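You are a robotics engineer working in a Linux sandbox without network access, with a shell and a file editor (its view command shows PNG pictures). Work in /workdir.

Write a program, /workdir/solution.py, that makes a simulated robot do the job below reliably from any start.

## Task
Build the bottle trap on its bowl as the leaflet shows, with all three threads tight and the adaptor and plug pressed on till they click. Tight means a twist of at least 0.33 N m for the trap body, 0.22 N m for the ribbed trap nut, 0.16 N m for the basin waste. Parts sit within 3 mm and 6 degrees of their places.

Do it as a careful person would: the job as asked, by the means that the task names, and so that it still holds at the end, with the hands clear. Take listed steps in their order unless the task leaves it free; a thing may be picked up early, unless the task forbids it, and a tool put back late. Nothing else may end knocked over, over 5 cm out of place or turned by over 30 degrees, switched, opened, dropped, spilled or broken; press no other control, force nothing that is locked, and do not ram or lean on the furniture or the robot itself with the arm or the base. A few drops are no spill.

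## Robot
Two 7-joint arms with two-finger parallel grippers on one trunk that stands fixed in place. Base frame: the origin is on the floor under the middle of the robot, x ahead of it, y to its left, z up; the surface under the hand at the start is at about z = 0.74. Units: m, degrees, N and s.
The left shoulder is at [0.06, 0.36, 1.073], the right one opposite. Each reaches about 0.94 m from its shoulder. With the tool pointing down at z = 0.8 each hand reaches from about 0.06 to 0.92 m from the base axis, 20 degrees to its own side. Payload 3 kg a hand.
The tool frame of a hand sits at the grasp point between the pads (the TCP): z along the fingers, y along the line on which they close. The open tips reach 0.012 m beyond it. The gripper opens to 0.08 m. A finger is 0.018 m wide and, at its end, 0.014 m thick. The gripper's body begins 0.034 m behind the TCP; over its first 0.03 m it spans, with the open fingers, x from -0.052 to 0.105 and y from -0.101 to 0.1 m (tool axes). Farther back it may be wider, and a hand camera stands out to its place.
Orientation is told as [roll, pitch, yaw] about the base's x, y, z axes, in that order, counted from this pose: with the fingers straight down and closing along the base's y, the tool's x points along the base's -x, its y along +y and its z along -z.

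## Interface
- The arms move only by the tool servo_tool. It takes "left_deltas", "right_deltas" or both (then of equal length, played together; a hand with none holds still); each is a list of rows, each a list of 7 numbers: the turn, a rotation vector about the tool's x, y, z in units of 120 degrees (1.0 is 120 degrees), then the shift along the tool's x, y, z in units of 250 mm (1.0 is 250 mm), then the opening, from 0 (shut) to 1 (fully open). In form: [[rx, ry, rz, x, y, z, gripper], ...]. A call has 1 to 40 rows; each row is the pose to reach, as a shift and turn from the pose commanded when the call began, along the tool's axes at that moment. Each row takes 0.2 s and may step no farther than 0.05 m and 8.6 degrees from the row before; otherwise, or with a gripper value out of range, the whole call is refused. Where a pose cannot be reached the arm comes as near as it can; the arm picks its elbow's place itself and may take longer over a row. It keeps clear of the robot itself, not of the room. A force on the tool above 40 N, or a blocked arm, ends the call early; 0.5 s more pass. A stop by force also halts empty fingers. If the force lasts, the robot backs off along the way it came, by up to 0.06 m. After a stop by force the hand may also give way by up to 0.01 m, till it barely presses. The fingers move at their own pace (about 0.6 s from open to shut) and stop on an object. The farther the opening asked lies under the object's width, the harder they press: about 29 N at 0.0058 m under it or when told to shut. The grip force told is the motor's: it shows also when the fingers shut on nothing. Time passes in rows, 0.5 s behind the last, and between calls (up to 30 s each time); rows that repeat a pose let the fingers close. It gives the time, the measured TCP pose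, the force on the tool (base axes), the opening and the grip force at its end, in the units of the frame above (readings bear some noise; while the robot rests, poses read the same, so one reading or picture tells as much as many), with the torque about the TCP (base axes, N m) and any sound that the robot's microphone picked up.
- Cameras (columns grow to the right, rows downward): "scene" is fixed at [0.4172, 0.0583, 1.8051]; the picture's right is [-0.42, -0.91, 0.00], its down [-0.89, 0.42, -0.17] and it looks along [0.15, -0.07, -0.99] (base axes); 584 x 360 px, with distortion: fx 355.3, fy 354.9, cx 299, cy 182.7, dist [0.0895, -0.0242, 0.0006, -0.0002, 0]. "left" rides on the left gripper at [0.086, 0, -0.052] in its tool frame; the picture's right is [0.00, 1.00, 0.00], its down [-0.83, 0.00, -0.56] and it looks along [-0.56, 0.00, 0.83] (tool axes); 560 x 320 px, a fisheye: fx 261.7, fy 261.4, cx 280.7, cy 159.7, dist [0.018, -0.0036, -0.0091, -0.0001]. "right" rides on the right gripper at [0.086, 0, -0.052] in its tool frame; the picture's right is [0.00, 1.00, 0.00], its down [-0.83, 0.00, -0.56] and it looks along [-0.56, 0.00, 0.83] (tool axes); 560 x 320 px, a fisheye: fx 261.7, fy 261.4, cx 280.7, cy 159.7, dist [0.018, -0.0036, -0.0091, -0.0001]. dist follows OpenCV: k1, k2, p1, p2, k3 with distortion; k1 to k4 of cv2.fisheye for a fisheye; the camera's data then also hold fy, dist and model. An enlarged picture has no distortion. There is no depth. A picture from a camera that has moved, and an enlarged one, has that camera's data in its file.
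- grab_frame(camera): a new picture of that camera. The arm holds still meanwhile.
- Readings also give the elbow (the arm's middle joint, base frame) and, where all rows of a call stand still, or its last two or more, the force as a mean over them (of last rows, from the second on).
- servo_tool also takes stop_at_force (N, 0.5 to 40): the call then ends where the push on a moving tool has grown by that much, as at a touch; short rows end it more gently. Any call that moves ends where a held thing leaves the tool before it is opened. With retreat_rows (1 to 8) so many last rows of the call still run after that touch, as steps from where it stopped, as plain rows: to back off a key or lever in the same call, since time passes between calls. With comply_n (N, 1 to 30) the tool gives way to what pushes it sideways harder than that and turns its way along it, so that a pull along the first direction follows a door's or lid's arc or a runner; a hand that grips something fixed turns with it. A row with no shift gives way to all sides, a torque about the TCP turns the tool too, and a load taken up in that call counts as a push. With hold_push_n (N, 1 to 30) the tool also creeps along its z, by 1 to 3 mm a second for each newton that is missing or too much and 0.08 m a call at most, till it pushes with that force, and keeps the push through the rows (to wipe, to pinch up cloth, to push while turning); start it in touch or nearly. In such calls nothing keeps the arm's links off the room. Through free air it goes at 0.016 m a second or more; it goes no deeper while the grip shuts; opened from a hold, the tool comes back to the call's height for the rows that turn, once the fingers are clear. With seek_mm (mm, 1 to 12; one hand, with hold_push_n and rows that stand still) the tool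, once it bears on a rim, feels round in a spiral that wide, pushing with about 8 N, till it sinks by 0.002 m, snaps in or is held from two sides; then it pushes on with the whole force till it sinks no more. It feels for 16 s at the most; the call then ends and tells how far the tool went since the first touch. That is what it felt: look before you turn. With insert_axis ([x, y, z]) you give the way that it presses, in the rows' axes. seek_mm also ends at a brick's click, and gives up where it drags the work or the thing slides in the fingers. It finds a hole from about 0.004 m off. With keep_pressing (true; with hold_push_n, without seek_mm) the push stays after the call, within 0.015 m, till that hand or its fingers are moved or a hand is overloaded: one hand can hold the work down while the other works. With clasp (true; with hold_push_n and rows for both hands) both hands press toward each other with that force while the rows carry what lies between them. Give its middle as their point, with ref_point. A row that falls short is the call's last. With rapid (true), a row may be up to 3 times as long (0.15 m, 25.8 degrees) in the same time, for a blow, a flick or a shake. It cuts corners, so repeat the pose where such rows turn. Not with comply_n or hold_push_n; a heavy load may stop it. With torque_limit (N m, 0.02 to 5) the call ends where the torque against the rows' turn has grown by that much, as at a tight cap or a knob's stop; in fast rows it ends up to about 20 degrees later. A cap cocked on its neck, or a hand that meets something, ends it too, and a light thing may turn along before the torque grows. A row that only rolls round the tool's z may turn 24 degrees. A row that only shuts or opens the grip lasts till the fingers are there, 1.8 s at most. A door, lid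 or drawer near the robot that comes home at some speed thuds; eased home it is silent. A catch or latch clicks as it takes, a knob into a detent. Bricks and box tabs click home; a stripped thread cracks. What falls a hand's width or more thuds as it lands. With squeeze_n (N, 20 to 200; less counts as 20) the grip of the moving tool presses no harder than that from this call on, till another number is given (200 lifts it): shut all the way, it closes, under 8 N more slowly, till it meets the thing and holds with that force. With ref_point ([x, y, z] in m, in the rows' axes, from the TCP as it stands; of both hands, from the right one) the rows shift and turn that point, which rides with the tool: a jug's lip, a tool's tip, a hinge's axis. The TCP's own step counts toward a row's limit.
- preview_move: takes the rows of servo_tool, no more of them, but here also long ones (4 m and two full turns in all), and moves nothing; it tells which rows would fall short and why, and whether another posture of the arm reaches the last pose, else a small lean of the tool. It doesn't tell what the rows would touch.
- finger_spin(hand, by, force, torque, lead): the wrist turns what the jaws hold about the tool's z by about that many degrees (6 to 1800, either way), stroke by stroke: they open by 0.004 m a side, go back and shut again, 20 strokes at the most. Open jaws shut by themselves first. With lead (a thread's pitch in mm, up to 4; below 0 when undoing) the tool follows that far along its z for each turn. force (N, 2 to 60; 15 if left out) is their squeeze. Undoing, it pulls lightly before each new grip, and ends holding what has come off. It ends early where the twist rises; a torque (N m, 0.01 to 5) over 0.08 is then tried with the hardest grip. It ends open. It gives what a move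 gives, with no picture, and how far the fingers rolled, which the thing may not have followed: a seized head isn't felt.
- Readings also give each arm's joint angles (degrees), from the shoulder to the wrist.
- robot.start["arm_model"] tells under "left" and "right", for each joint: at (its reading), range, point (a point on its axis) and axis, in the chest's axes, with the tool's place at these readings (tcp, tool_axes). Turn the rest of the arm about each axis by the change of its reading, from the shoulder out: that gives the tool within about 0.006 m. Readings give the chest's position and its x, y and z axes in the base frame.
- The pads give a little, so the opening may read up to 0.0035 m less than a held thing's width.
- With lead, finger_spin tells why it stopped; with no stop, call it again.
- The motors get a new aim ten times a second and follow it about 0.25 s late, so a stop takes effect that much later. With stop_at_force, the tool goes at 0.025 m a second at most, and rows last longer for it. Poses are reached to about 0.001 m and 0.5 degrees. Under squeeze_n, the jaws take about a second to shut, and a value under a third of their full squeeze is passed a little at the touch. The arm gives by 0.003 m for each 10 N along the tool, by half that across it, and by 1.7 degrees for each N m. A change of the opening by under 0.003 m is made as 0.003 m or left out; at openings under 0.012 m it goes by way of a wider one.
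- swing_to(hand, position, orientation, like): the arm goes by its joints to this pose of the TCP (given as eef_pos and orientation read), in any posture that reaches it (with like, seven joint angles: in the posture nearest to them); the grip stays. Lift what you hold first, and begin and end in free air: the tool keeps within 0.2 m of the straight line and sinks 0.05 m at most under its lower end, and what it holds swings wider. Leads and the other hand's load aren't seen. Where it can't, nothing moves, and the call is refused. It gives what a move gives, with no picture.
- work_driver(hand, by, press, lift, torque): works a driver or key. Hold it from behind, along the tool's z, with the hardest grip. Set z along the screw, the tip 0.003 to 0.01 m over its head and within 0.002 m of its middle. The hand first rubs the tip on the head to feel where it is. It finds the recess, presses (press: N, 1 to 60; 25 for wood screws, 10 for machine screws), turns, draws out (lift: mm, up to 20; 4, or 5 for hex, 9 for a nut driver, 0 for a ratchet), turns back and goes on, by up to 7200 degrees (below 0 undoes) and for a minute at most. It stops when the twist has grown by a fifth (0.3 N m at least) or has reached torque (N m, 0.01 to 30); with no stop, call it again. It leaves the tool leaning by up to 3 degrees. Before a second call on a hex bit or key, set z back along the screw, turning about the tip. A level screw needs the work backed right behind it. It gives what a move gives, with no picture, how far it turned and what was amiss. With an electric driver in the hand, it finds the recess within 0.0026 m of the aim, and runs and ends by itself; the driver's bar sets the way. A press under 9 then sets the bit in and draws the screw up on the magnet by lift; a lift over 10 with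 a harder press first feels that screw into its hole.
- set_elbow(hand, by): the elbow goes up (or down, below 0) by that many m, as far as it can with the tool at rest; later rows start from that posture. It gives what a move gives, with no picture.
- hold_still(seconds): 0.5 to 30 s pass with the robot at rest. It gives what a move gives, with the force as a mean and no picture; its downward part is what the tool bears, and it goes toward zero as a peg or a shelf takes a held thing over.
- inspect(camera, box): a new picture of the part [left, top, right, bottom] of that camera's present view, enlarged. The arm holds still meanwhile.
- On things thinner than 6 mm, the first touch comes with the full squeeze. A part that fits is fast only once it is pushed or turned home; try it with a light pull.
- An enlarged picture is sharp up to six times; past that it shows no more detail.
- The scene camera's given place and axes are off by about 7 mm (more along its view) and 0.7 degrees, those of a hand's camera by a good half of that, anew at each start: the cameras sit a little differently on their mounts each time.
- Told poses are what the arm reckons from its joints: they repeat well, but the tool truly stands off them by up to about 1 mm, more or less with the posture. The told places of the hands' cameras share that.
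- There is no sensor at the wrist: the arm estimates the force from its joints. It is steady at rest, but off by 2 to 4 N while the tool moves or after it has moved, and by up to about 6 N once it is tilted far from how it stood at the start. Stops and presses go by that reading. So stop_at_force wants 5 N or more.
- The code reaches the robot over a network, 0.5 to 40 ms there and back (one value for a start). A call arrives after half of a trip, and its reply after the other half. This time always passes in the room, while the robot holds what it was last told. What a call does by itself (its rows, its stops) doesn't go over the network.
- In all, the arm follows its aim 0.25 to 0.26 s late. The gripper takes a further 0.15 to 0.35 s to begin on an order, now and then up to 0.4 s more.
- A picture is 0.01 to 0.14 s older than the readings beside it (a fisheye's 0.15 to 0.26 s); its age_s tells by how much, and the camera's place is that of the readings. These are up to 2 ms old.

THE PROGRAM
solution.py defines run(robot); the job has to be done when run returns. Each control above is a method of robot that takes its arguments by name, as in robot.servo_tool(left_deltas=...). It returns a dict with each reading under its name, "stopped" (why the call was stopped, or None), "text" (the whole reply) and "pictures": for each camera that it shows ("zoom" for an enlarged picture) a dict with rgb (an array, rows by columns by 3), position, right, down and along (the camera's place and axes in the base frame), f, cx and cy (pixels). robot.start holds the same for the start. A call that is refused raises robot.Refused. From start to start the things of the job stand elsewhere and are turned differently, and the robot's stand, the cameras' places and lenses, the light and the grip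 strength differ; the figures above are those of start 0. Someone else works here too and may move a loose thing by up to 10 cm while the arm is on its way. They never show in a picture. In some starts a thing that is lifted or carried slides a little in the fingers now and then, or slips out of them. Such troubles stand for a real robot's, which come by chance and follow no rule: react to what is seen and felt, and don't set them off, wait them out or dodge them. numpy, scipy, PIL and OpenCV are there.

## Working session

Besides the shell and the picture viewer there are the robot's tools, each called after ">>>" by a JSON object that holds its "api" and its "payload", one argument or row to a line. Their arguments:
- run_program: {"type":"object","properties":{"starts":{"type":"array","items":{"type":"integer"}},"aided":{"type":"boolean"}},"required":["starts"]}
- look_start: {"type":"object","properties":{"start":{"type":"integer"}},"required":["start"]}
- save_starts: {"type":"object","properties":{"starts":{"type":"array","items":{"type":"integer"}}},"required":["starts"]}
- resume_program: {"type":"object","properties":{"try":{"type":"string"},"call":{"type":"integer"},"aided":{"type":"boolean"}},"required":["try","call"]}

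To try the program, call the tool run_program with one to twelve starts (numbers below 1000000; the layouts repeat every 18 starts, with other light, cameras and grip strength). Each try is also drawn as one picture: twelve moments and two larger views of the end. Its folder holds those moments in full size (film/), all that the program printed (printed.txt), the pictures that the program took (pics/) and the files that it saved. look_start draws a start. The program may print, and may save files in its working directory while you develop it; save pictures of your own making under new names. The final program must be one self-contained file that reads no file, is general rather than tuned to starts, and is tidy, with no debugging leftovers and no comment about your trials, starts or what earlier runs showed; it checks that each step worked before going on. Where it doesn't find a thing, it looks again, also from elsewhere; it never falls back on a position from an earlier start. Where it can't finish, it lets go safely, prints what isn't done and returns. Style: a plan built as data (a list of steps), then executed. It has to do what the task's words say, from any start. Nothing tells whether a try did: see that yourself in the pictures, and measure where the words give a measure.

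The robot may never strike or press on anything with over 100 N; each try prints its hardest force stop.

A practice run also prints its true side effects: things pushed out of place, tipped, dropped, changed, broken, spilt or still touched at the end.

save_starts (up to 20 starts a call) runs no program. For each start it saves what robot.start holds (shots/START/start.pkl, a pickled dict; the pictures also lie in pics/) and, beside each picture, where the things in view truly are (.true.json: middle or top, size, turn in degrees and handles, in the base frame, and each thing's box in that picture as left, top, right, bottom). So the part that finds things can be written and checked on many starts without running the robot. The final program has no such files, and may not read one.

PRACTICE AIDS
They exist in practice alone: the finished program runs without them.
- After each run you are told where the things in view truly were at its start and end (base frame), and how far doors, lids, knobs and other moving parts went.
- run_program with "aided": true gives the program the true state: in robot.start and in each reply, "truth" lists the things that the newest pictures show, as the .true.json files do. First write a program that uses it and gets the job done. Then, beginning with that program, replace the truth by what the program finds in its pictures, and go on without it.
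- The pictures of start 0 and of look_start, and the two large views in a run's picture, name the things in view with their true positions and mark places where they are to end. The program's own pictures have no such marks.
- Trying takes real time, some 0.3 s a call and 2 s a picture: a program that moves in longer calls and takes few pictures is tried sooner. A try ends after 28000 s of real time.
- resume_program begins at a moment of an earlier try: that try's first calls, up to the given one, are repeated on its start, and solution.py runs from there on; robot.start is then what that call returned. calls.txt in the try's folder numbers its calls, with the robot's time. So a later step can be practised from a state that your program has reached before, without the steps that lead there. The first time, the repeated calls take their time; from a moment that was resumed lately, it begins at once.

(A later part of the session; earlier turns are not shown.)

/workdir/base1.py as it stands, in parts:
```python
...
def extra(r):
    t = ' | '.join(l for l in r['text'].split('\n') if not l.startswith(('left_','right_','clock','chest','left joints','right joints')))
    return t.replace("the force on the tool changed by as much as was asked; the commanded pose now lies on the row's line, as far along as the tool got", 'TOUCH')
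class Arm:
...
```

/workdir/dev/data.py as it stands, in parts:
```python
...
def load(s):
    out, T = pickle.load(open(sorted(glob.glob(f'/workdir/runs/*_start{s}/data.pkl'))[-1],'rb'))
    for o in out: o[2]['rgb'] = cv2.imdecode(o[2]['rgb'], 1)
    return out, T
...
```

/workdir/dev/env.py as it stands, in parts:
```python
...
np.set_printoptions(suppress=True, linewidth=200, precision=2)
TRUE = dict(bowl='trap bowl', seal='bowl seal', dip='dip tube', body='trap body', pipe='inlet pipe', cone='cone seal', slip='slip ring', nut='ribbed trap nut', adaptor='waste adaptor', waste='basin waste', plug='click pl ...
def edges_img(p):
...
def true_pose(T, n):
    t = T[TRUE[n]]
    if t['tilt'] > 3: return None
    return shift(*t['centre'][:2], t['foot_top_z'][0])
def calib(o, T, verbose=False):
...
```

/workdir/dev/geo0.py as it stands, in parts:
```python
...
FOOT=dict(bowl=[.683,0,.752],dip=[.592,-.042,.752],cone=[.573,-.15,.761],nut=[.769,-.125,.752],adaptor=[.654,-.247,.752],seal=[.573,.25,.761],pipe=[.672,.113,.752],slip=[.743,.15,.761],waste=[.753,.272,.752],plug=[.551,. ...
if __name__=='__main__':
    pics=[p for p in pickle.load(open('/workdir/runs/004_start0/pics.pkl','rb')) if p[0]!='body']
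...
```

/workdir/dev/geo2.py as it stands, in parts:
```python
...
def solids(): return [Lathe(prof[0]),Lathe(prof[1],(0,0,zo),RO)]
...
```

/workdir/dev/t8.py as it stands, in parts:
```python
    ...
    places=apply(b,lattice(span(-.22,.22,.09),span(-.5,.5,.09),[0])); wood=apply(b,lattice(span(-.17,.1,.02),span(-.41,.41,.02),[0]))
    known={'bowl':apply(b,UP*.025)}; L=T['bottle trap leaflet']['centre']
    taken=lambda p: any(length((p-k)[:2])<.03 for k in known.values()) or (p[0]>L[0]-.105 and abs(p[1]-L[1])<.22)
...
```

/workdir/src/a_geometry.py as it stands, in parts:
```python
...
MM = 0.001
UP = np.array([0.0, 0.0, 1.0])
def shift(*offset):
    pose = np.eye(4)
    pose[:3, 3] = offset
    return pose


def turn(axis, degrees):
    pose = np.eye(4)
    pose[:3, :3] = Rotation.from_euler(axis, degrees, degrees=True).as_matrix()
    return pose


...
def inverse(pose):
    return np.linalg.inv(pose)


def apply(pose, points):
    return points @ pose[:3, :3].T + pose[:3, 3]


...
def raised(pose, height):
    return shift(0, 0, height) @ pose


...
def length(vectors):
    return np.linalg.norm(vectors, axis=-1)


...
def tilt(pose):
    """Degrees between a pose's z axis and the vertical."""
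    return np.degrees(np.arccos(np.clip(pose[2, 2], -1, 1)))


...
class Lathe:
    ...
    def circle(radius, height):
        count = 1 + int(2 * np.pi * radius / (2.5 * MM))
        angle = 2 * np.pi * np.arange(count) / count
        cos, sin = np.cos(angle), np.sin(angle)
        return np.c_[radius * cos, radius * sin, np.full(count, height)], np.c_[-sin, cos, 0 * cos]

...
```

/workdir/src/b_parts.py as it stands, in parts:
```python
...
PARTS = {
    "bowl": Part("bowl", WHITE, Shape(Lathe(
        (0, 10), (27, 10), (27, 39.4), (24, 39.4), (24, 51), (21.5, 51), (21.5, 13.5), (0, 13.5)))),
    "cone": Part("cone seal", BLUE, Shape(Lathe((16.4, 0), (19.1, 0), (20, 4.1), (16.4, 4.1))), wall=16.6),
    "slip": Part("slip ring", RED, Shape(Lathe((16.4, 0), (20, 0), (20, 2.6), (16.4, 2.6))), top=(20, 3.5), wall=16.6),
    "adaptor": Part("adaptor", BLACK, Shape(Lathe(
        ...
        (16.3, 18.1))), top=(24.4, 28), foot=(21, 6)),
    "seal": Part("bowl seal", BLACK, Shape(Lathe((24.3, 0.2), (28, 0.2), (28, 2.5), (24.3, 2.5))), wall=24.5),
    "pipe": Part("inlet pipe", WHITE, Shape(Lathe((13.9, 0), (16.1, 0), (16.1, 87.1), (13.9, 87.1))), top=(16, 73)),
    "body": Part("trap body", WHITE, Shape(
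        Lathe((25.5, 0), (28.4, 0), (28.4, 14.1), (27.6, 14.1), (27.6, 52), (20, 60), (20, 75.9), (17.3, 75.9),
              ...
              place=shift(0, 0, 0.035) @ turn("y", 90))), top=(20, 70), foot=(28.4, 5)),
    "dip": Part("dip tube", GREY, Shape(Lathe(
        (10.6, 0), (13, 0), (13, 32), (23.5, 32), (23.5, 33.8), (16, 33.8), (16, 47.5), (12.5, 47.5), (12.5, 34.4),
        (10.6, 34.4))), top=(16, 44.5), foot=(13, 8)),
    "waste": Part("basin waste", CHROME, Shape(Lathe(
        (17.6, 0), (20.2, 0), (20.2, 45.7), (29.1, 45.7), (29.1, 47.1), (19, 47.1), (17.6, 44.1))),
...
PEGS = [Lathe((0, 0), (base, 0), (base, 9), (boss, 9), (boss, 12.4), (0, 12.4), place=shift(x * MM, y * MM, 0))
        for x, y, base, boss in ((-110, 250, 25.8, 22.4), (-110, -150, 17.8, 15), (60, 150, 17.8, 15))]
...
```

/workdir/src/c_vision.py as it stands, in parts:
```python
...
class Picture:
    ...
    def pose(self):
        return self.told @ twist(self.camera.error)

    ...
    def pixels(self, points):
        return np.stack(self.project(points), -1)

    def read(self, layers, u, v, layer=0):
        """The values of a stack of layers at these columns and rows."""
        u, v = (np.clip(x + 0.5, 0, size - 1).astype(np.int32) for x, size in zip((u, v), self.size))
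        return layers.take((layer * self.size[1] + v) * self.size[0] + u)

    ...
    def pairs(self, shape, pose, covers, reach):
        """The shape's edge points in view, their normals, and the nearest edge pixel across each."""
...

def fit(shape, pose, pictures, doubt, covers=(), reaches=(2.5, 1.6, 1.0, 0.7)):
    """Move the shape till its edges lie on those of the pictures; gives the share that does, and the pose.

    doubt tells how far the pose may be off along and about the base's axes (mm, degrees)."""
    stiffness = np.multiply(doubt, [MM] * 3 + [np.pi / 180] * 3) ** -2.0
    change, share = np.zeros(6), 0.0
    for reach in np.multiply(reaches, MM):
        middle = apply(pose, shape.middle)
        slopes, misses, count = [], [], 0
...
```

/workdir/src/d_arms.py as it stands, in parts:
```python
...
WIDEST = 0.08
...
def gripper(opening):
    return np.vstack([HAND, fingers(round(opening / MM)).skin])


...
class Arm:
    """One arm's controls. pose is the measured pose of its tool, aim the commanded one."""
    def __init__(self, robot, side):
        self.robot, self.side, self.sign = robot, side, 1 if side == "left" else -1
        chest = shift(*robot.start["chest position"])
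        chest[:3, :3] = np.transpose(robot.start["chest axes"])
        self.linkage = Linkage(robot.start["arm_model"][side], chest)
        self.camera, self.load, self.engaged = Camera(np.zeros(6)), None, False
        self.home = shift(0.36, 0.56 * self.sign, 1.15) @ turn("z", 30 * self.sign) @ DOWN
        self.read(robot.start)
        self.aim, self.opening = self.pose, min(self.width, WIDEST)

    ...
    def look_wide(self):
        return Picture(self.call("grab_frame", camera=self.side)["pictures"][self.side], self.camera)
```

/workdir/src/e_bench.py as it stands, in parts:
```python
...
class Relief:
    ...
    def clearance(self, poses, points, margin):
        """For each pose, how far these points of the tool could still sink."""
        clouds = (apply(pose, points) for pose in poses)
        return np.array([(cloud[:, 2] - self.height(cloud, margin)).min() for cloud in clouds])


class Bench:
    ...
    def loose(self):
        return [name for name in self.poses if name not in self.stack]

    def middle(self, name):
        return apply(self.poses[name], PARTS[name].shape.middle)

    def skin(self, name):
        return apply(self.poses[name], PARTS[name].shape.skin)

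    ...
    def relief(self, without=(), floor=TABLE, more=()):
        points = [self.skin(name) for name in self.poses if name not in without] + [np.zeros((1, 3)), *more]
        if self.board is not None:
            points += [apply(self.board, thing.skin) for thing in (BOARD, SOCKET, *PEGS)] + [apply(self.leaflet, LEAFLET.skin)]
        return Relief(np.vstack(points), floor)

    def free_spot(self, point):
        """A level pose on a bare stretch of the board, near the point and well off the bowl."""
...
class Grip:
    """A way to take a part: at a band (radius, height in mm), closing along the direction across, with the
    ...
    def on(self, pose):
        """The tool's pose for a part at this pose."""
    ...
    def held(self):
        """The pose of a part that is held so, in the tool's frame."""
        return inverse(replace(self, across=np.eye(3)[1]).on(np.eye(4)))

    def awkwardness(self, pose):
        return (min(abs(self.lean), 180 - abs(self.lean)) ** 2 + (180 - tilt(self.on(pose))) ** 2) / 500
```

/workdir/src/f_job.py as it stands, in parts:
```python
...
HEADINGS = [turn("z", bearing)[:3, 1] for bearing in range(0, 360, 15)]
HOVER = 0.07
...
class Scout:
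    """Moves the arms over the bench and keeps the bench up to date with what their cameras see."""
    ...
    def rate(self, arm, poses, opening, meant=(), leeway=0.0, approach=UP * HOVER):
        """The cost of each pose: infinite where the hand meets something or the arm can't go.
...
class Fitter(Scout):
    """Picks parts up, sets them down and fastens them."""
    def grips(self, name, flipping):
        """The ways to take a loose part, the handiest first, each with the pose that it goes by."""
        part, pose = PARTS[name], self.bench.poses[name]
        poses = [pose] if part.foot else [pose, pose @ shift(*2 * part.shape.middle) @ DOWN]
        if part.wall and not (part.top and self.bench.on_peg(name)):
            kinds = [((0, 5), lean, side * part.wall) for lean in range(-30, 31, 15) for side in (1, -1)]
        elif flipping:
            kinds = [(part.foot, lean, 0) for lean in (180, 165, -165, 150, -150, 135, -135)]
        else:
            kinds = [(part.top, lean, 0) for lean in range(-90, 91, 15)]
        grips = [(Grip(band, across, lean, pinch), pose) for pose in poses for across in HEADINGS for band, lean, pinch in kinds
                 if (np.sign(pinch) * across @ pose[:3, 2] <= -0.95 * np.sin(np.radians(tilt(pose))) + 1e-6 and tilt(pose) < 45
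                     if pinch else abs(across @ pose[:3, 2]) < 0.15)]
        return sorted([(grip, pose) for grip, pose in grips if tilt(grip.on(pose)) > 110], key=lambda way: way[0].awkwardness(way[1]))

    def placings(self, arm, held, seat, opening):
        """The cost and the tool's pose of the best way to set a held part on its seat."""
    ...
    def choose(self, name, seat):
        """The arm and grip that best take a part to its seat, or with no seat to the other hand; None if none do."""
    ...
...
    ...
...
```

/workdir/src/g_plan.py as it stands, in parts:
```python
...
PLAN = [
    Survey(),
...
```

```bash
        raise Mishap(f"the {PARTS[name].title} is not where it seemed to be")

    def close_in(self, arm, name, pose, grip):
        """Take hold of a part from the side; gives the part's pose."""
        self.travel(arm, grip.on(pose) @ shift(0, 0, -HOVER))
        arm.set_jaws(grip.opening)
        shape = PARTS[name].shape
        seen = self.recognise(name, [pose], arm.look(apply(pose, shape.middle), shape.radius + 0.015), 6 * MM)
        pose = pose if seen is None else seen
        arm.engaged = True
        arm.move(grip.on(pose) @ shift(0, 0, -0.045))
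        arm.feel(grip.on(pose), 8)
        if not near(arm.pose, grip.on(pose), 4 * MM, 4):
            raise Mishap(f"the {arm.side} hand could not get round the {PARTS[name].title}")
        self.clasp(arm, name, grip)
        return pose

    def back_off(self, arm):
        """Let go and draw back along the fingers."""
        arm.set_jaws(max(arm.opening, arm.width + 0.02))
        arm.move(arm.aim @ shift(0, 0, -HOVER), 0.015)
        arm.engaged = False

    def hand_over(self, giver):
        """Pass a part that is held by its foot to the other hand, which takes it by its top."""
        taker, load, meetings = self.other(giver), giver.load, []
        for ahead, swivel, roll, side in lattice([0.45, 0.55], [-20, 0, 20], range(0, 360, 45), [1, -1]):
            pose = shift(ahead, 0, 1.06) @ turn("z", swivel - 90 * giver.sign) @ turn("y", 90) @ turn("z", roll)
            offer = pose @ inverse(load.pose)
            meetings.append((pose, offer, Grip(PARTS[load.name].top, side * np.cross(offer[:3, 1], pose[:3, 2]))))
        aside = np.array([0, HOVER * giver.sign, 0])
        costs = (self.rate(giver, [offer for _, offer, _ in meetings], WIDEST, approach=aside)
                 + self.rate(taker, [grip.on(pose) for pose, _, grip in meetings], WIDEST, approach=-aside))
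        pose, offer, grip = meetings[costs.argmin()]
        self.travel(giver, offer)
        self.look_in_hand(giver, giver.look(pose[:3, 3], 0.06))
        giver.engaged = True
        try:
            pose = self.close_in(taker, load.name, giver.pose @ load.pose, grip)
        finally:
            giver.engaged = False
        self.back_off(giver)
        taker.load, taker.engaged = Load(load.name, inverse(taker.pose) @ pose, taker.width), False
        return taker

    def fetch(self, name, seat):
        """Get a part into a hand that can bring it to its seat; gives that arm."""
        arm = next((arm for arm in self.arms if arm.load), None) or self.pick(name, seat)
        if arm is None and PARTS[name].foot:
            arm = self.pick(name, None)
        if arm is None:
            spot = self.bench.free_spot(apply(self.bench.board, np.array([-0.15, 0, 0])))
            arm = self.pick(name, spot)
            if arm is None:
                raise Mishap(f"there is no way to take the {PARTS[name].title}")
            self.set_down(arm, spot)
            raise Mishap(f"the {PARTS[name].title} had to be brought nearer")
        return self.hand_over(arm) if arm.load.pose[2, 2] > 0.5 else arm

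    def look_in_hand(self, arm, picture):
        """Find how the part now sits in the fingers."""
        load, pivot = arm.load, arm.pose @ shift(0, 0, 4 * MM)
        guesses = [pivot @ turn("xy", (roll, pitch)) @ inverse(pivot) @ arm.pose @ load.pose
                   for pitch in (0, -8, 8, -16, 16, -28, 28) for roll in ((0, -10, 10) if load.width < 0.01 else (0,))]
        pose = self.recognise(load.name, guesses, picture, 9 * MM)
        if pose is not None:
            load.pose = inverse(arm.pose) @ pose
        return pose is not None

    def set_down(self, arm, seat, onto=None, play=4):
        """Lower the held part onto its seat, aiming at the part that it goes onto, and let go."""
        bench, load = self.bench, arm.load
        shape, pinched = PARTS[load.name].shape, load.width < 0.01
        opening = 0.012 if pinched else load.width + 0.016
        mouth = bench.top(bench.stack) if onto else seat[2, 3]
        for _ in range(3):
            cost, planned = self.placings(arm, load.pose, seat, opening)
            if np.isinf(cost):
                raise Mishap(f"the {PARTS[load.name].title} can't be set down as it is held")
            self.travel(arm, raised(planned, mouth + 0.045 - (planned @ load.pose)[2, 3]))
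            ends = np.array([apply(arm.pose @ load.pose, UP * shape.height), [*seat[:2, 3], mouth - 0.01]])
            picture = arm.look(ends.mean(0), length(ends[0] - ends[1]) / 2 + 0.03)
            self.look_in_hand(arm, picture)
            if onto:
                pose = self.recognise(onto, [bench.poses[onto]], picture, 4 * MM, (3, 3, 0.5, 0.5, 0.5, 2))
                bench.poses[onto] = bench.poses[onto] if pose is None else pose
                seat = bench.seat(onto, (seat[2, 3] - bench.board[2, 3]) / MM)
            goal = aligned(arm.pose @ load.pose, seat) @ inverse(load.pose)
            if apart(goal, planned)[1] < 5:
                break
        arm.move(raised(goal, mouth + 0.012 - seat[2, 3]), 0.015)
        for _ in range(2):
            arm.feel(raised(goal, -3 * MM), 5 if pinched else 6)
            foot = (arm.pose @ load.pose)[2, 3]
            if foot < (mouth + 5 * MM if pinched else seat[2, 3] + play * MM):
                break
        else:
            arm.rise(0.03)
            raise Mishap(f"the {PARTS[load.name].title} caught on its way down")
        bench.poses[load.name] = aligned(arm.pose @ load.pose, seat)
        arm.set_jaws(opening)
        arm.rise(max(0.03, mouth + 0.03 - arm.aim[2, 3]))

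    def examine(self, arm, name):
        """Bring a mounted part's pose up to date; gives how high its foot is above the bowl's, in mm."""
        bench, shape = self.bench, PARTS[name].shape
        known = aligned(bench.poses[name], shift(*bench.poses[name][:3, 3]))
        guesses = [raised(known, rise * MM) @ turn("z", yaw) for rise in (0, -4, -8, -12, 4, 8, 14, 20, 28)
                   for yaw in range(0, 360, 360 if shape.round else 10)]
        for yaws in (range(-180, 180, 30), (50, 80), (-50, -80)):
            picture = self.view(arm, apply(known, UP * max(shape.height - 0.02, 0)), 0.17, 0.04 + shape.radius / 2, yaws)
            pose = picture and self.recognise(name, guesses, picture, 5 * MM)
            if pose is not None:
                bench.poses[name] = pose
                return (pose[2, 3] - bench.board[2, 3]) / MM
        bench.stack.remove(name)
        bench.lose(name, known)
        raise Mishap(f"the {PARTS[name].title} is not on the trap")

    def stand_over(self, name, band, arms):
        """Bring the handiest arm over a mounted part; gives the arm and its grip."""
        pose = self.bench.poses[name]
        headings = HEADINGS if PARTS[name].shape.round or band[1] > 60 else [pose[:3, 1], -pose[:3, 1]]
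        grips = [Grip(band, across) for across in headings]
        costs = np.array([self.rate(arm, [grip.on(pose) for grip in grips], grips[0].opening, self.bench.stack) for arm in arms])
        if np.isinf(costs.min()):
            raise Mishap(f"no hand can get over the {PARTS[name].title}")
        which, how = np.unravel_index(costs.argmin(), costs.shape)
        self.travel(arms[which], raised(grips[how].on(pose), HOVER))
        return arms[which], grips[how]

    def steady(self, name, band):
        """Hold a mounted part from the side, camera down, with the arm that the work from above needs less."""
        pose = self.bench.poses[name]
        grips = [Grip(band, across, -95) for across in HEADINGS]
        above = [raised(Grip(band, across).on(pose), 0.07) for across in HEADINGS]
        costs = np.array([self.rate(arm, [grip.on(pose) for grip in grips], grips[0].opening, self.bench.stack, approach=0 * UP)
                          + self.rate(arm, [grip.on(pose) @ shift(0, 0, -HOVER) for grip in grips], grips[0].opening)
                          + [4 * (1 + arm.sign * grip.on(pose)[1, 2]) for grip in grips]
                          + self.rate(self.other(arm), above, WIDEST).min() for arm in self.arms])
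        if np.isinf(costs.min()):
            raise Mishap(f"no hand can hold the {PARTS[name].title}")
        which, how = np.unravel_index(costs.argmin(), costs.shape)
        self.close_in(self.arms[which], name, pose, grips[how])

    def tighten(self, arm, torque):
        """With the fingers round a thread, turn it on by small steps till it bears that torque."""
        slack, turned = arm.mean_twist(), 0
        while turned < 24:
            arm.follow([arm.aim @ turn("z", 1.2)] * 2)
            turned += 1.2
            if abs(arm.twist - slack) > 0.6 * torque and abs(arm.mean_twist() - slack) > torque:
                return True
        return False

    def recover(self, mishap):
        """Get both hands clear after a mishap."""
        if isinstance(mishap, Drop):
            self.bench.lose(mishap.name, mishap.pose)
        for arm in self.arms:
            if arm.engaged:
                self.back_off(arm)

    def finish(self):
        """Put down whatever is still held and take the hands away."""
        for arm in self.arms:
            with suppress(Mishap):
                if arm.load:
                    self.set_down(arm, self.bench.free_spot(arm.pose[:3, 3]))
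            with suppress(Mishap):
                self.park(arm)
E
cat > src/g_plan.py <<'E'
# ---------------------------------------------------------------- the plan (heights in mm above the bowl's foot)

@dataclass(frozen=True)
class Survey:
    name = None

    def __str__(self):
        return "find the board and the parts"

    def do(self, fitter):
        fitter.survey()


@dataclass(frozen=True)
class Clear:
    """Move away the loose parts that are within radius of the bowl's axis and reach above height."""
    radius: float
    height: float
    name = None

    def __str__(self):
        return "make room round the bowl"

    def do(self, fitter):
        bench = fitter.bench
        for arm in fitter.arms:
            if arm.load:
                fitter.set_down(arm, bench.free_spot(arm.pose[:3, 3]))
        for name in bench.loose() + [name for name in bench.hints if name not in bench.poses]:
            if name not in bench.poses:
                fitter.search(name)
            points = apply(inverse(bench.board), bench.skin(name)) / MM
            if np.any((length(points[:, :2]) < self.radius) & (points[:, 2] > self.height)):
                spot = bench.free_spot(bench.middle(name))
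                fitter.set_down(fitter.fetch(name, spot), spot)


@dataclass(frozen=True)
class Put:
    """Set a part onto another, with its foot at height. The fingers may have to let go play above that."""
    name: str
    onto: str
    height: float
    play: float = 4

    def __str__(self):
        return f"put the {PARTS[self.name].title} on the {PARTS[self.onto].title}"

    def do(self, fitter):
        bench = fitter.bench
        arm = fitter.fetch(self.name, bench.seat(self.onto, self.height))
        fitter.set_down(arm, bench.seat(self.onto, self.height), self.onto, self.play)
        bench.stack.append(self.name)
        height, pose = fitter.examine(arm, self.name), bench.poses[self.name]
        if height > self.height + 3.5 or tilt(pose) > 6 or length((pose - bench.seat(self.onto, height))[:2, 3]) > 3.5 * MM:
            bench.stack.remove(self.name)
            raise Mishap(f"the {PARTS[self.name].title} does not sit right")


@dataclass(frozen=True)
class Screw:
    """Turn a part down to height, then tighten it to torque (N m), taking it at band.
    The other hand holds the part that is named in against."""
    name: str
    height: float
    torque: float
    band: tuple
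    against: str = None

    def __str__(self):
        return f"screw the {PARTS[self.name].title} tight"

    def do(self, fitter):
        part = PARTS[self.name]
        if self.against:
            fitter.steady(self.against, (21, 9))
        arms = [arm for arm in fitter.arms if not arm.engaged]
        for _ in range(4):
            arm, grip = fitter.stand_over(self.name, part.top, arms)
            fitter.examine(arm, self.name)
            fitter.straddle(arm, self.name, grip)
            arm.spin(by=1500, force=15, torque=0.8 * self.torque, lead=2.5)
            arm.rise(0.05)
            if fitter.examine(arm, self.name) > self.height + 2:
                continue
            arm, grip = fitter.stand_over(self.name, self.band, [arm])
            fitter.straddle(arm, self.name, grip)
            fitter.clasp(arm, self.name, grip)
            tight = fitter.tighten(arm, self.torque)
            arm.set_jaws(grip.opening)
            arm.rise(HOVER)
            if tight:
                if self.against:
                    fitter.park(arm)
                    fitter.back_off(fitter.other(arm))
                return
        raise Mishap(f"the {part.title} does not get tight")


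@dataclass(frozen=True)
class Press:
    """Push a part down to height till it clicks, with the fingertips that many mm apart."""
    name: str
    height: float
    opening: float

    def __str__(self):
        return f"press the {PARTS[self.name].title} on till it clicks"

    def do(self, fitter):
        part = PARTS[self.name]
        arm, grip = fitter.stand_over(self.name, part.top, fitter.arms)
        before = fitter.examine(arm, self.name)
        touch = replace(grip, band=(0, part.shape.height / MM + 8)).on(fitter.bench.poses[self.name])
        touch = aligned(touch @ DOWN, shift(*touch[:3, 3])) @ DOWN
        arm.set_jaws(self.opening * MM)
        arm.move(raised(touch, 0.005), 0.015)
        reply = arm.feel(raised(touch, (self.height - before - 16) * MM), 33, MM)
        arm.rise(0.05)
        clicked = "snap" in reply["text"] or before < self.height - 99
        if not clicked or fitter.examine(arm, self.name) > self.height + 2.5:
            raise Mishap(f"the {part.title} did not click home")


PLAN = [
    Survey(),
    Put("seal", onto="bowl", height=40),
    Put("dip", onto="bowl", height=20),
    Clear(radius=80, height=53),
    Put("body", onto="bowl", height=50),
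    Screw("body", height=44, torque=0.52, band=(27.6, 48)),
    Put("pipe", onto="body", height=68),
    Put("cone", onto="pipe", height=120),
    Put("slip", onto="pipe", height=125, play=15),
    Put("nut", onto="pipe", height=117),
    Screw("nut", height=111, torque=0.36, band=(24.4, 13)),
    Put("adaptor", onto="pipe", height=149),
    Press("adaptor", height=138, opening=36),
    Put("waste", onto="adaptor", height=167),
    Screw("waste", height=160, torque=0.29, band=(29.1, 45), against="adaptor"),
    Put("plug", onto="waste", height=185),
    Press("plug", height=184, opening=0),
]
ATTEMPTS = 6


def run(robot):
    fitter, done, failures = Fitter(robot), [], Counter()
    while len(done) < len(PLAN):
        step = PLAN[len(done)]
        fitter.setbacks = failures[step]
        if failures[step] == ATTEMPTS:
            break
        try:
            step.do(fitter)
            done.append(step)
        except Mishap as mishap:
            print(f"While trying to {step}: {mishap}.")
            failures[step] += 1
            with suppress(Mishap):
                fitter.recover(mishap)
            while done and done[-1].name and done[-1].name not in fitter.bench.stack:
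                done.pop()
    fitter.finish()
    for step in PLAN[len(done):]:
        print(f"Not done: {step}.")
    if len(done) == len(PLAN):
        print("The bottle trap is built.")
E
python3 - <<'E'
def sub(f,a,b):
    s=open(f).read(); assert s.count(a)==1,(f,a,s.count(a)); open(f,'w').write(s.replace(a,b))
sub('/workdir/src/a_geometry.py','from dataclasses','from collections import Counter\nfrom contextlib import suppress\nfrom dataclasses')
sub('/workdir/src/c_vision.py','def find_board(','''def levelled(shape, pose):
    """The pose, set straight if it is within a few degrees of upright or of upside down."""
    if min(tilt(pose), 180 - tilt(pose)) > 4:
        return pose
    middle = shift(*apply(pose, shape.middle)) @ (DOWN if tilt(pose) > 90 else np.eye(4))
    return aligned(pose, middle @ shift(*-shape.middle))


def find_board(''')
sub('/workdir/src/d_arms.py','DOWN = turn("y", 180)\n','')
sub('/workdir/src/a_geometry.py','def twist(six):','DOWN = turn("y", 180)\n\n\ndef twist(six):')
E
cat > build.sh <<'E'
#!/bin/bash
# build.sh [dev]: concatenates src/*.py (+ dev/tail.py) into solution.py
cd /workdir; python3 - "$@" <<'P'
import glob,sys
fs=sorted(glob.glob('src/[a-z]_*.py'))+(['dev/'+a+'.py' for a in sys.argv[1:]])
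open('solution.py','w').write('\n\n\n'.join(open(f).read().strip('\n') for f in fs)+'\n')
P
python3 -m py_compile solution.py && wc -l solution.py; python3 -m pyflakes solution.py 2>/dev/null | head
E
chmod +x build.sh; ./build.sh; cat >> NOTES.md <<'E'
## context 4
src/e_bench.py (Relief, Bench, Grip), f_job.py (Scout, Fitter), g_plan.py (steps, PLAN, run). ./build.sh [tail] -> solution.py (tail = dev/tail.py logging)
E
```

```text
1468 solution.py
```

```bash
cd /workdir; cat > dev/plan18.py <<'E'
import sys, glob, json, pickle, time
for f in sorted(glob.glob('/workdir/src/[a-z]_*.py')): exec(compile(open(f).read(), f, 'exec'))
np.set_printoptions(suppress=True, linewidth=200, precision=2)
TRUE = dict(bowl='trap bowl', seal='bowl seal', dip='dip tube', body='trap body', pipe='inlet pipe', cone='cone seal', slip='slip ring', nut='ribbed trap nut', adaptor='waste adaptor', waste='basin waste', plug='click plug')
class Fake:
    def __init__(s, start): s.start = start
def truth(s):
    T={}
    for f in glob.glob(f'/workdir/shots/{s}/pics/*.true.json'):
        d=json.load(open(f))
        if isinstance(d,dict): d=d.get('things',d.get('truth',d))
        for t in d: T[t['name']]=t
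    return T
def setup(s, side=1):
    T=truth(s); F=Fitter(Fake(pickle.load(open(f'/workdir/shots/{s}/start.pkl','rb')))); B=F.bench
    B.board=shift(*T['trap bowl']['centre'][:2],.752)
    L=T.get('bottle trap leaflet'); B.leaflet=shift(L['centre'][0]-.085,L['centre'][1],.74) if L else shift(B.board[0,3]+.17,B.board[1,3],.74)
    for n,tn in TRUE.items():
        S=PARTS[n].shape
        if n in('seal','cone','slip'): B.poses[n]=raised(B.board@PEGS[['seal','cone','slip'].index(n)].place,.009); continue
        t=T[tn]; c=np.array(t['centre'])
        if n=='body': B.poses[n]=shift(*c[:2],.7803)@turn('z',t['yaw'])@turn('x',90*side)@turn('z',-9*side)@shift(-.014,0,-.038)
        elif t['tilt']<3: B.poses[n]=shift(*c[:2],t['foot_top_z'][0])
        else: B.poses[n]=shift(*c)@turn('y',t['tilt']*np.sign(c[0]-B.board[0,3]))@shift(*-S.middle)
    return F
if __name__=='__main__':
  for s in map(int,sys.argv[1:]):
    F=setup(s); B=F.bench; line=f'{s}: '; t0=time.time()
    for st in PLAN:
        if isinstance(st,Clear):
            for n in B.loose():
                p=apply(inverse(B.board),B.skin(n))/MM
                if np.any((length(p[:,:2])<st.radius)&(p[:,2]>st.height)):
                    spot=B.free_spot(B.middle(n)); c=F.choose(n,spot); line+=f'[clear {n} {c and (c[0].side[0],c[1].lean)} {spot[:2,3]-B.board[:2,3]}] '; B.poses[n]=spot
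        if isinstance(st,Put):
            seat=B.seat(st.onto,st.height); c=F.choose(st.name,seat)
            if c is None: line+='NONE->'; c=F.choose(st.name,None)
            line+=f"{st.name}:{c[0].side[0]}{c[1].lean or ''} " if c else f'{st.name}:FAIL '
            if st.name=='body':
                F2=setup(s,-1); F2.bench.poses['pipe']=B.poses['pipe']; c=F2.choose('body',seat); line+=f"({c[0].side[0]}{c[1].lean}) " if c else '(FAIL) '
            B.poses[st.name]=seat@turn('z',-90); B.stack.append(st.name)
        if isinstance(st,(Screw,Press)):
            B.poses[st.name]=B.seat('bowl',st.height)@turn('z',-90)
            F.travel=lambda *a: None
            def ci(arm,name,pose,grip):
                global line; arm.engaged=True; line+=f'hold:{arm.side[0]}{np.degrees(np.arctan2(*grip.on(pose)[1::-1,2])):.0f} '
            F.close_in=ci
            try:
                if isinstance(st,Screw) and st.against: F.steady(st.against,(21,9))
                a,g=F.stand_over(st.name,PARTS[st.name].top,[a for a in F.arms if not a.engaged]); line+=a.side[0].upper()+' '
                if isinstance(st,Screw): F.stand_over(st.name,st.band,[a])
            except Mishap as m: line+=f'<{m}> '
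            for a in F.arms: a.engaged=False
    print(line,'%.0fs'%(time.time()-t0),flush=True)
E
(python3 dev/plan18.py 0 1 2 3 4 5 6 7 8 & python3 dev/plan18.py 9 10 11 12 13 14 15 16 17; wait) 2>&1 | tail -30
```

```text
0: seal:l dip:l body:r-45 (r-60) L pipe:l cone:l slip:l nut:r L adaptor:r L waste:l <no hand can hold the adaptor> plug:l L  19s
9: seal:r dip:l body:r-45 (r-45) R pipe:r cone:l slip:l nut:r R adaptor:r R waste:l <no hand can hold the adaptor> plug:r R  23s
1: seal:r dip:l body:r-45 (r-45) L pipe:l cone:l slip:l nut:r L adaptor:l L waste:l <no hand can hold the adaptor> plug:l R  21s
10: seal:r dip:l body:r-60 (r-45) R pipe:r cone:r slip:l nut:l R adaptor:r R waste:l <no hand can hold the adaptor> plug:l R  21s
2: seal:r dip:l body:r-60 (r-45) L pipe:l cone:l slip:l nut:l L adaptor:r L waste:l <no hand can hold the adaptor> plug:l L  20s
11: seal:r dip:r body:r-45 (r-45) R pipe:r cone:r slip:l-15 nut:r R adaptor:r R waste:l-15 <no hand can hold the adaptor> plug:l-15 R  19s
12: seal:l dip:r body:r-45 (r-60) R pipe:l cone:l slip:l nut:l-30 R adaptor:r R waste:l <no hand can hold the adaptor> plug:l R  18s
3: seal:r NONE->dip:l150 [clear pipe ('l', 0) [-0.02 -0.16]] body:l-75 (r-45) R pipe:l cone:l slip:l nut:r R adaptor:r R waste:l <no hand can hold the adaptor> plug:l15 R  22s
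4: seal:r dip:l body:r-45 (l-45) R pipe:r cone:l slip:r NONE->nut:FAIL R adaptor:r15 R waste:r <no hand can hold the adaptor> plug:l R  20s
13: seal:r dip:r body:r-45 (r-45) R pipe:l cone:l slip:r nut:l R adaptor:r R waste:l <no hand can hold the adaptor> plug:r R  22s
5: seal:l dip:r body:r-45 (r-60) R pipe:l cone:r slip:l nut:r R adaptor:r R waste:l <no hand can hold the adaptor> plug:l R  18s
14: seal:r dip:l [clear pipe ('l', 0) [-0.04  0.17]] body:r-45 (r-60) R pipe:l cone:l slip:l nut:r R adaptor:r R waste:l <no hand can hold the adaptor> plug:r R  23s
6: seal:r dip:l [clear pipe ('r', 0) [-0.13  0.1 ]] body:r-45 (r-45) R pipe:r cone:l slip:l nut:r R adaptor:l R waste:l <no hand can hold the adaptor> plug:l R  22s
15: seal:l dip:r body:r-60 (r-60) L pipe:l cone:l slip:l nut:r-30 L adaptor:r R waste:l <no hand can hold the adaptor> plug:l R  20s
7: seal:l NONE->dip:FAIL [clear pipe ('l', 0) [-0.1   0.14]] body:r60 (r-75) L pipe:l cone:r slip:l-15 nut:r15 L adaptor:r L waste:l <no hand can hold the adaptor> plug:l L  22s
16: seal:l dip:r [clear pipe ('l', 0) [-0.14  0.09]] body:r-60 (r-45) R pipe:r cone:r slip:l-15 nut:r R adaptor:r R waste:l-15 <no hand can hold the adaptor> plug:l-15 R  23s
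8: seal:r dip:r body:r60 (r-60) R pipe:r cone:r slip:r-15 nut:r-15 R adaptor:r R waste:r <no hand can hold the adaptor> plug:l-30 R  20s
17: seal:r dip:l body:r-45 (r-45) L pipe:l cone:l slip:l nut:r L adaptor:l L waste:l <no hand can hold the adaptor> plug:l L  19s
```

```bash
cd /workdir; python3 - <<'E'
import sys; sys.argv=['x']; __name__='m'
exec(open('dev/plan18.py').read())
for s in (4,7,12):
    T=truth(s); print(T['ribbed trap nut'], T['trap bowl']['centre'], T.get('bottle trap leaflet'))
F=setup(4); B=F.bench; w=F.grips('nut',False)[:12]; P=[g.on(p) for g,p in w]; pts=gripper(w[0][0].opening)
print([g.lean for g,p in w]); print(B.relief().clearance(P,pts,.002)*1e3, B.relief(['nut']).clearance(P,pts,.006)*1e3)
E
```

```text
{'name': 'ribbed trap nut', 'centre': [0.658, -0.097, 0.758], 'size': [0.048, 0.048, 0.02], 'yaw': 126.0, 'tilt': 21, 'foot_top_z': [0.736, 0.78], 'box': [47, 130, 70, 153]} [0.533, -0.05, 0.778] {'name': 'bottle trap leaflet', 'centre': [0.8, -0.05, 0.873], 'size': [0.42, 0.193, 0.265], 'yaw': -90.0, 'tilt': 0, 'foot_top_z': [0.74, 1.005], 'box': [-7, 156, 200, 336]}
{'name': 'ribbed trap nut', 'centre': [0.544, 0.046, 0.76], 'size': [0.048, 0.048, 0.02], 'yaw': 178.0, 'tilt': 28, 'foot_top_z': [0.74, 0.78], 'box': [64, 94, 96, 131]} [0.733, 0.0, 0.778] None
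{'name': 'ribbed trap nut', 'centre': [0.808, 0.121, 0.758], 'size': [0.048, 0.048, 0.02], 'yaw': 88.0, 'tilt': 22, 'foot_top_z': [0.74, 0.777], 'box': [127, 210, 155, 231]} [0.683, 0.0, 0.778] None
[-15, 15, -15, 15, 15, -15, 0, 0, 0, 0, 0, 0]
[  14.69  -62.93    6.71  -68.67  -68.67    6.45    7.63    1.45 -110.73 -110.37 -105.53    6.63] [   3.95  -70.73    6.15  -73.86  -73.86    6.15   -0.16   -3.75 -115.92 -115.57 -113.33   -1.15]
```

```bash
cd /workdir; python3 - <<'E'
import sys; sys.argv=['x']; __name__='m'
exec(open('dev/plan18.py').read())
F=setup(4); B=F.bench; w=F.grips('nut',False)[:12]; P=[g.on(p) for g,p in w]
for a in F.arms: print(F.rate(a,P,w[0][0].opening,['nut']))
for st in PLAN[:9]:
    if isinstance(st,(Put,Screw)): B.poses[st.name]=B.seat('bowl',st.height); B.stack.append(st.name)
for a in F.arms:
  for k in (0,2,6): print(w[k][0].lean, F.placings(a,w[k][0].held(),B.seat('pipe',117),w[k][0].opening)[0])
for lean in (0,15,-15,30,-30,45,-45):
    g=Grip(PARTS['nut'].top,np.eye(3)[1],lean); print(lean, B.relief().clearance([g.on(B.seat('pipe',117))],gripper(g.opening),.002))
E
```

```text
[1.4   inf 1.76  inf  inf 1.27  inf  inf  inf  inf  inf  inf]
[0.05  inf 0.12  inf  inf 0.08  inf  inf  inf  inf  inf  inf]
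-15 0.1761121905060376
-15 0.1761121905060376
0 0.001088383400912826
-15 0.226776596131665
-15 0.226776596131665
0 0.0003178399451494957
0 [0.01]
15 [0.01]
-15 [0.01]
30 [0.01]
-30 [0.01]
45 [0.01]
-45 [0.01]
```

```bash
cd /workdir; cat > dev/sub.py <<'E'
def sub(f,a,b):
    f='/workdir/src/'+f if '/' not in f else f
    s=open(f).read(); assert s.count(a)==1,(f,a[:60],s.count(a)); open(f,'w').write(s.replace(a,b))
E
python3 - <<'E'
exec(open('/workdir/dev/sub.py').read())
sub('f_job.py','''        grips = [(Grip(band, across, lean, pinch), pose) for pose in poses for across in HEADINGS for band, lean, pinch in kinds
                 if (np.sign(pinch) * across @ pose[:3, 2] <= -0.95 * np.sin(np.radians(tilt(pose))) + 1e-6 and tilt(pose) < 45
                     if pinch else abs(across @ pose[:3, 2]) < 0.15)]
        return sorted([(grip, pose) for grip, pose in grips if tilt(grip.on(pose)) > 110], key=lambda way: way[0].awkwardness(way[1]))
''','''        ways = [(Grip(band, across, lean, pinch), pose) for pose in poses for across in HEADINGS for band, lean, pinch in kinds]
        return sorted([way for way in ways if Grip.suits(*way)], key=lambda way: Grip.awkwardness(*way))
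''')
sub('e_bench.py','''    def awkwardness(self, pose):
        return (min(abs(self.lean), 180 - abs(self.lean)) ** 2 + (180 - tilt(self.on(pose))) ** 2) / 500
''','''    def suits(self, pose):
        """Whether it comes from above, closes across a lying part, and pinches a slanted ring at its high side."""
        slope, slant = self.across @ pose[:3, 2], length(pose[:2, 2])
        if self.pinch:
            return pose[2, 2] > 0.5 and np.sign(self.pinch) * slope < 1e-6 - 0.95 * slant
        return (slant < 0.6 or abs(slope) < 0.14) and tilt(self.on(pose)) > 110

    def awkwardness(self, pose):
        return (min(abs(self.lean), 180 - abs(self.lean)) ** 2 + (180 - tilt(self.on(pose))) ** 2) / 500
''')
sub('f_job.py','''self.rate(arm, [grip.on(pose) for grip in grips], grips[0].opening, self.bench.stack, approach=0 * UP)
                          + self.rate(arm, [grip.on(pose) @ shift(0, 0, -HOVER) for grip in grips], grips[0].opening)''','''self.rate(arm, [grip.on(pose) for grip in grips], WIDEST, self.bench.stack, approach=0 * UP)
                          + self.rate(arm, [grip.on(pose) @ shift(0, 0, -HOVER) for grip in grips], WIDEST)''')
sub('b_parts.py','top=(16, 44.5)','top=(16, 45.5)')
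E
sed -i 's/shift(L\[.centre.\]\[0\]-.085/shift(L["centre"][0]-.09/' dev/plan18.py
(python3 dev/plan18.py 0 3 4 7 8 & python3 dev/plan18.py 12 13 16 17; wait) 2>&1 | tail -30
```

```text
12: seal:l dip:r body:r-45 (r-60) R pipe:l cone:l slip:l nut:l-30 R adaptor:r R waste:l hold:l-90 R plug:l R  23s
0: seal:l dip:l body:r-45 (r-60) L pipe:l cone:l slip:l nut:r L adaptor:r L waste:l hold:l-90 R plug:l L  23s
3: seal:r NONE->dip:l150 [clear pipe ('l', 0) [-0.02 -0.16]] body:l-75 (r-45) R pipe:l cone:l slip:l nut:r R adaptor:r R waste:l hold:l-90 R plug:l15 R  24s
13: seal:r dip:r body:r-45 (r-45) R pipe:l cone:l slip:r nut:l R adaptor:r R waste:l hold:l-90 R plug:r R  25s
4: seal:r dip:l body:r-45 (l-45) R pipe:r cone:l slip:r nut:r-30 R adaptor:r15 R waste:r hold:l-90 R plug:l R  24s
16: seal:l dip:r [clear pipe ('l', 0) [-0.14  0.09]] body:r-60 (r-45) R pipe:r cone:r slip:l-15 nut:r R adaptor:r R waste:l-15 hold:l-75 R plug:l-15 R  27s
7: seal:l dip:r-15 [clear pipe ('l', 0) [-0.1   0.14]] body:r60 (r-75) L pipe:l cone:r slip:l-15 nut:r15 L adaptor:r L waste:l hold:l-90 R plug:l L  25s
17: seal:r dip:l body:r-45 (r-45) L pipe:l cone:l slip:l nut:r L adaptor:l L waste:l hold:l-90 R plug:l L  26s
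8: seal:r dip:r body:r60 (r-60) R pipe:r cone:r slip:r-15 nut:r-15 R adaptor:r R waste:r hold:l-75 R plug:l-30 R  15s
```

```bash
cd /workdir; cat > dev/tail.py <<'E'
# ---------------------------------------------------------------- development only
import json, pickle, time, traceback
np.set_printoptions(suppress=True, linewidth=200, precision=1)
CFG = json.load(open('/workdir/dev/cfg.json'))
TRUE = dict(bowl='trap bowl', seal='bowl seal', dip='dip tube', body='trap body', pipe='inlet pipe', cone='cone seal', slip='slip ring', nut='ribbed trap nut', adaptor='waste adaptor', waste='basin waste', plug='click plug')
DEV = dict(calls=0, truth={}, clock=0, t0=time.time(), pics=0, shots=[])
LOG = None
def log(*a):
    global LOG
    LOG = LOG or open('log.txt', 'w'); print(f"[{DEV['calls']} {DEV['clock']:.0f}s]", *a, file=LOG, flush=True)
def versus(name, pose):
    t = DEV['truth'].get(TRUE[name])
    if t is None: return f"at {apply(pose, PARTS[name].shape.middle) * 1e3} tilt {tilt(pose):.0f}"
    mid = apply(pose, PARTS[name].shape.middle + [0.014 * (name == 'body'), 0, 0])
    return f"err {(mid - t['centre']) * 1e3} tilt {tilt(pose):.0f}/{t['tilt']} true {np.array(t['centre']) * 1e3} yaw {t['yaw']} ft {t['foot_top_z']}"
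_call = Arm.call
def call(self, control, **k):
    DEV['calls'] += 1
    try: r = _call(self, control, **k)
    except Mishap as m:
        DEV['calls'] -= 1; log('REFUSED', m); raise
    DEV['clock'] = r['clock']
    for t in r.get('truth', []): DEV['truth'][t['name']] = t
    x = ' | '.join(l for l in r['text'].split('\n') if not l.startswith(('left_', 'right_', 'clock', 'chest', 'left joints', 'right joints')))
    x = x.replace("the force on the tool changed by as much as was asked; the commanded pose now lies on the row's line, as far along as the tool got", 'TOUCH')
    s = self.side
    if control not in ('inspect', 'grab_frame'):
        log(f"  . {s[0]} {control[:5]}{len(k.get(s + '_deltas', []))} {self.pose[:3, 3] * 1e3} {np.array(r[s + '_orientation'])} w{self.width * 1e3:.1f} F{np.array(r[s + '_contact_force'])} Tz{self.twist:.2f} q7 {np.degrees(self.joints[6]):.0f} {x[:260]}")
    if control in ('inspect', 'grab_frame') and CFG.get('keep'):
        d = dict(list(r['pictures'].values())[0]); d['rgb'] = cv2.imencode('.png', d['rgb'])[1]
        DEV['shots'].append((DEV['calls'], s, d, self.camera.error.copy(), r.get('truth')))
    return r
Arm.call = call
_match = match
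def match(shape, guesses, picture, covers, reach, depth, doubt):
    share, pose = _match(shape, guesses, picture, covers, reach, depth, doubt)
    name = next(n for n, p in PARTS.items() if p.shape is shape)
    DEV['pics'] += 1; tag = f"ov{DEV['pics']:03d}_{name}"
    log(f"{tag} share {share:.2f} moved {(pose - guesses[0])[:3, 3] * 1e3} {versus(name, pose)}")
    im = np.ascontiguousarray(picture.rgb[..., ::-1]); pts, _, _, hit = picture.pairs(shape, pose, covers, 0.5 * MM)
    for u, h in zip(picture.pixels(pts), hit): cv2.circle(im, tuple(np.round(u * 8).astype(int).tolist()), 9, (0, 255, 0) if h else (255, 0, 255), -1, cv2.LINE_AA, 3)
    cv2.putText(im, f"{tag} {share:.2f}", (5, 22), 0, 0.7, (0, 255, 255), 2); cv2.imwrite(tag + '.jpg', im)
    if CFG.get('keep'):
        names = {id(p.shape): n for n, p in PARTS.items()}
        DEV['shots'].append((DEV['calls'], 'match', tag, picture.told, picture.camera.error.copy(), guesses, [(names.get(id(c)) or round(c.solids[0].low[1] * 2e3), p) for c, p in covers], reach, doubt, share, pose, DEV['truth'].get(TRUE[name])))
    return share, pose
_hunt = hunt
def hunt(part, stances, *a):
    t = time.process_time(); share, pose = _hunt(part, stances, *a); name = next(n for n, p in PARTS.items() if p is part)
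    log(f"hunt {name} x{len(stances)} {share:.2f} {time.process_time() - t:.0f}s", '' if pose is None else versus(name, pose))
    return share, pose
hunt.__doc__ = None
_cal = Scout.calibrate
def cal(self, arm):
    _cal(self, arm); log('calibrated', arm.side, arm.camera.error * [1e3, 1e3, 1e3, 57.3, 57.3, 57.3], versus('bowl', self.bench.board), 'leaflet', self.bench.leaflet[:3, 3] * 1e3, (DEV['truth'].get('bottle trap leaflet') or {}).get('centre'))
Scout.calibrate = cal
_choose = Fitter.choose
def choose(self, name, seat):
    c = _choose(self, name, seat); log('choose', name, c and (c[0].side, c[1].lean, c[1].pinch, c[1].across.round(2).tolist())); return c
Fitter.choose = choose
class Stop(Exception): pass
def wrap(cls):
    do = cls.do
    def run_step(self, fitter):
        k = PLAN.index(self)
        if DEV.pop('restore', None):
            fitter.bench.__dict__.update(STATE['bench'])
            for arm, (error, aim, opening) in zip(fitter.arms, STATE['arms']): arm.camera.error, arm.aim, arm.opening = error, aim, opening
        if str(self) == CFG.get('stop'): raise Stop
        number = k + DEV.get('first', 0)
        log(f"=== {number} {self} (try {fitter.setbacks}) real {time.time() - DEV['t0']:.0f}s cpu {time.process_time():.0f}s")
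        if not fitter.setbacks:
            start = fitter.arms[0].robot.start
            pickle.dump(dict(step=number, calls=DEV['calls'], truth=DEV['truth'], bench=fitter.bench.__dict__, arms=[(a.camera.error, a.aim, a.opening) for a in fitter.arms],
                             start=dict(arm_model=start['arm_model'], pictures={s: {**start['pictures'][s], 'rgb': np.broadcast_to(np.uint8(0), (320, 560, 1))} for s in ('left', 'right')})), open(f'state{number}.pkl', 'wb'))
        try: do(self, fitter)
        except Mishap as m:
            log('MISHAP', m); DEV['mishaps'] = DEV.get('mishaps', 0) + 1
            if DEV['mishaps'] >= CFG.get('mishaps', 99): print('MISHAP', self, m); raise Stop
            raise
        if self.name: log('done:', versus(self.name, fitter.bench.poses[self.name]))
    cls.do = run_step
for cls in (Survey, Clear, Put, Screw, Press): wrap(cls)
_run = run
def run(robot):
    global STATE
    if CFG.get('resume'):
        STATE = pickle.load(open('/workdir/runs/' + CFG['resume'], 'rb')); del PLAN[:STATE['step']]
        robot.start.update(STATE['start']); DEV.update(restore=True, first=STATE['step'], calls=STATE['calls'], truth=STATE['truth'])
    for t in robot.start.get('truth', []): DEV['truth'][t['name']] = t
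    try: _run(robot)
    except Stop: print('stopped early')
    except Exception: log(traceback.format_exc()); print(traceback.format_exc()[-900:])
    log(f"END real {time.time() - DEV['t0']:.0f}s cpu {time.process_time():.0f}s")
    if CFG.get('keep'): pickle.dump(DEV['shots'], open('shots.pkl', 'wb'))
E
echo '{"stop":"screw the trap body tight","mishaps":3,"keep":1}' > dev/cfg.json; ./build.sh tail
```

```text
1570 solution.py
```

>>> {"api": "run_program", "payload": {
  "starts": [0],
  "aided": true
}}

```text
start 0: the program ran to its end; ended at 2 s after 2 calls; force stops 0; side effects: none; picture: runs/026_start0/film.png
truly, at the start (base frame, m): bowl seal middle [0.573, 0.25, 0.763], turned -90.0 degrees; dip tube middle [0.592, -0.042, 0.776], turned -77.0 degrees; inlet pipe middle [0.672, 0.113, 0.796], turned -77.0 degrees; cone seal middle [0.573, -0.15, 0.763], turned -90.0 degrees; slip ring middle [0.743, 0.15, 0.763], turned -90.0 degrees; trap body middle [0.637, -0.354, 0.778], turned -26.0 degrees; ribbed trap nut middle [0.769, -0.125, 0.762], turned -84.0 degrees; waste adaptor middle [0.654, -0.247, 0.77], turned 133.0 degrees; basin waste middle [0.753, 0.272, 0.776], turned -96.0 degrees; click plug middle [0.551, 0.383, 0.769], turned 106.0 degrees; trap bowl middle [0.683, 0.0, 0.778], turned -90.0 degrees; bottle trap board middle [0.648, 0.0, 0.759], turned -90.0 degrees
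truly, at the end (base frame, m): bowl seal middle [0.573, 0.25, 0.763], turned -90.0 degrees; dip tube middle [0.592, -0.042, 0.776], turned -77.0 degrees; inlet pipe middle [0.672, 0.113, 0.796], turned -77.0 degrees; cone seal middle [0.573, -0.15, 0.763], turned -90.0 degrees; slip ring middle [0.743, 0.15, 0.763], turned -90.0 degrees; trap body middle [0.637, -0.354, 0.778], turned -26.0 degrees; ribbed trap nut middle [0.769, -0.125, 0.762], turned -84.0 degrees; waste adaptor middle [0.654, -0.247, 0.77], turned 133.0 degrees; basin waste middle [0.753, 0.272, 0.776], turned -96.0 degrees; click plug middle [0.551, 0.383, 0.769], turned 106.0 degrees; trap bowl middle [0.683, 0.0, 0.778], turned -90.0 degrees; bottle trap board middle [0.648, 0.0, 0.759], turned -90.0 degrees
y", line 1316, in do
    fitter.survey()
    ~~~~~~~~~~~~~^^
  File "solution.py", line 1008, in survey
    self.find_bench()
    ~~~~~~~~~~~~~~~^^
  File "solution.py", line 951, in find_bench
    pictures.append(arm.look_wide())
                    ~~~~~~~~~~~~~^^
  File "solution.py", line 725, in look_wide
    return Picture(self.call("grab_frame", camera=self.side)["pictures"][self.side], self.camera)
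                   ~~~~~~~~~^^^^^^^^^^^^^^^^^^^^^^^^^^^^^^^^
  File "solution.py", line 1494, in call
    try: r = _call(self, control, **k)
             ~~~~~^^^^^^^^^^^^^^^^^^^^
  File "solution.py", line 628, in call
    self.read(reply)
    ~~~~~~~~~^^^^^^^
  File "solution.py", line 619, in read
    self.pose = shift(*reply[f"{self.side}_eef_pos"]) @ turn("xyz", reply[f"{self.side}_orientation"]) @ DOWN
                       ~~~~~^^^^^^^^^^^^^^^^^^^^^^^^
KeyError: 'left_eef_pos'
```

```bash
cd /workdir; python3 - <<'E'
exec(open('/workdir/dev/sub.py').read())
sub('d_arms.py','''        self.read(reply)
        return reply

    def check''','''        if f"{self.side}_eef_pos" in reply:
            self.read(reply)
        return reply

    def check''')
sub('/workdir/dev/tail.py',"DEV['clock'] = r['clock']","DEV['clock'] = r.get('clock', DEV['clock'])")
E
./build.sh tail; wc -l src/*
```

```text
1571 solution.py
  219 src/a_geometry.py
   61 src/b_parts.py
  232 src/c_vision.py
  208 src/d_arms.py
  124 src/e_bench.py
  450 src/f_job.py
  168 src/g_plan.py
 1462 total
```

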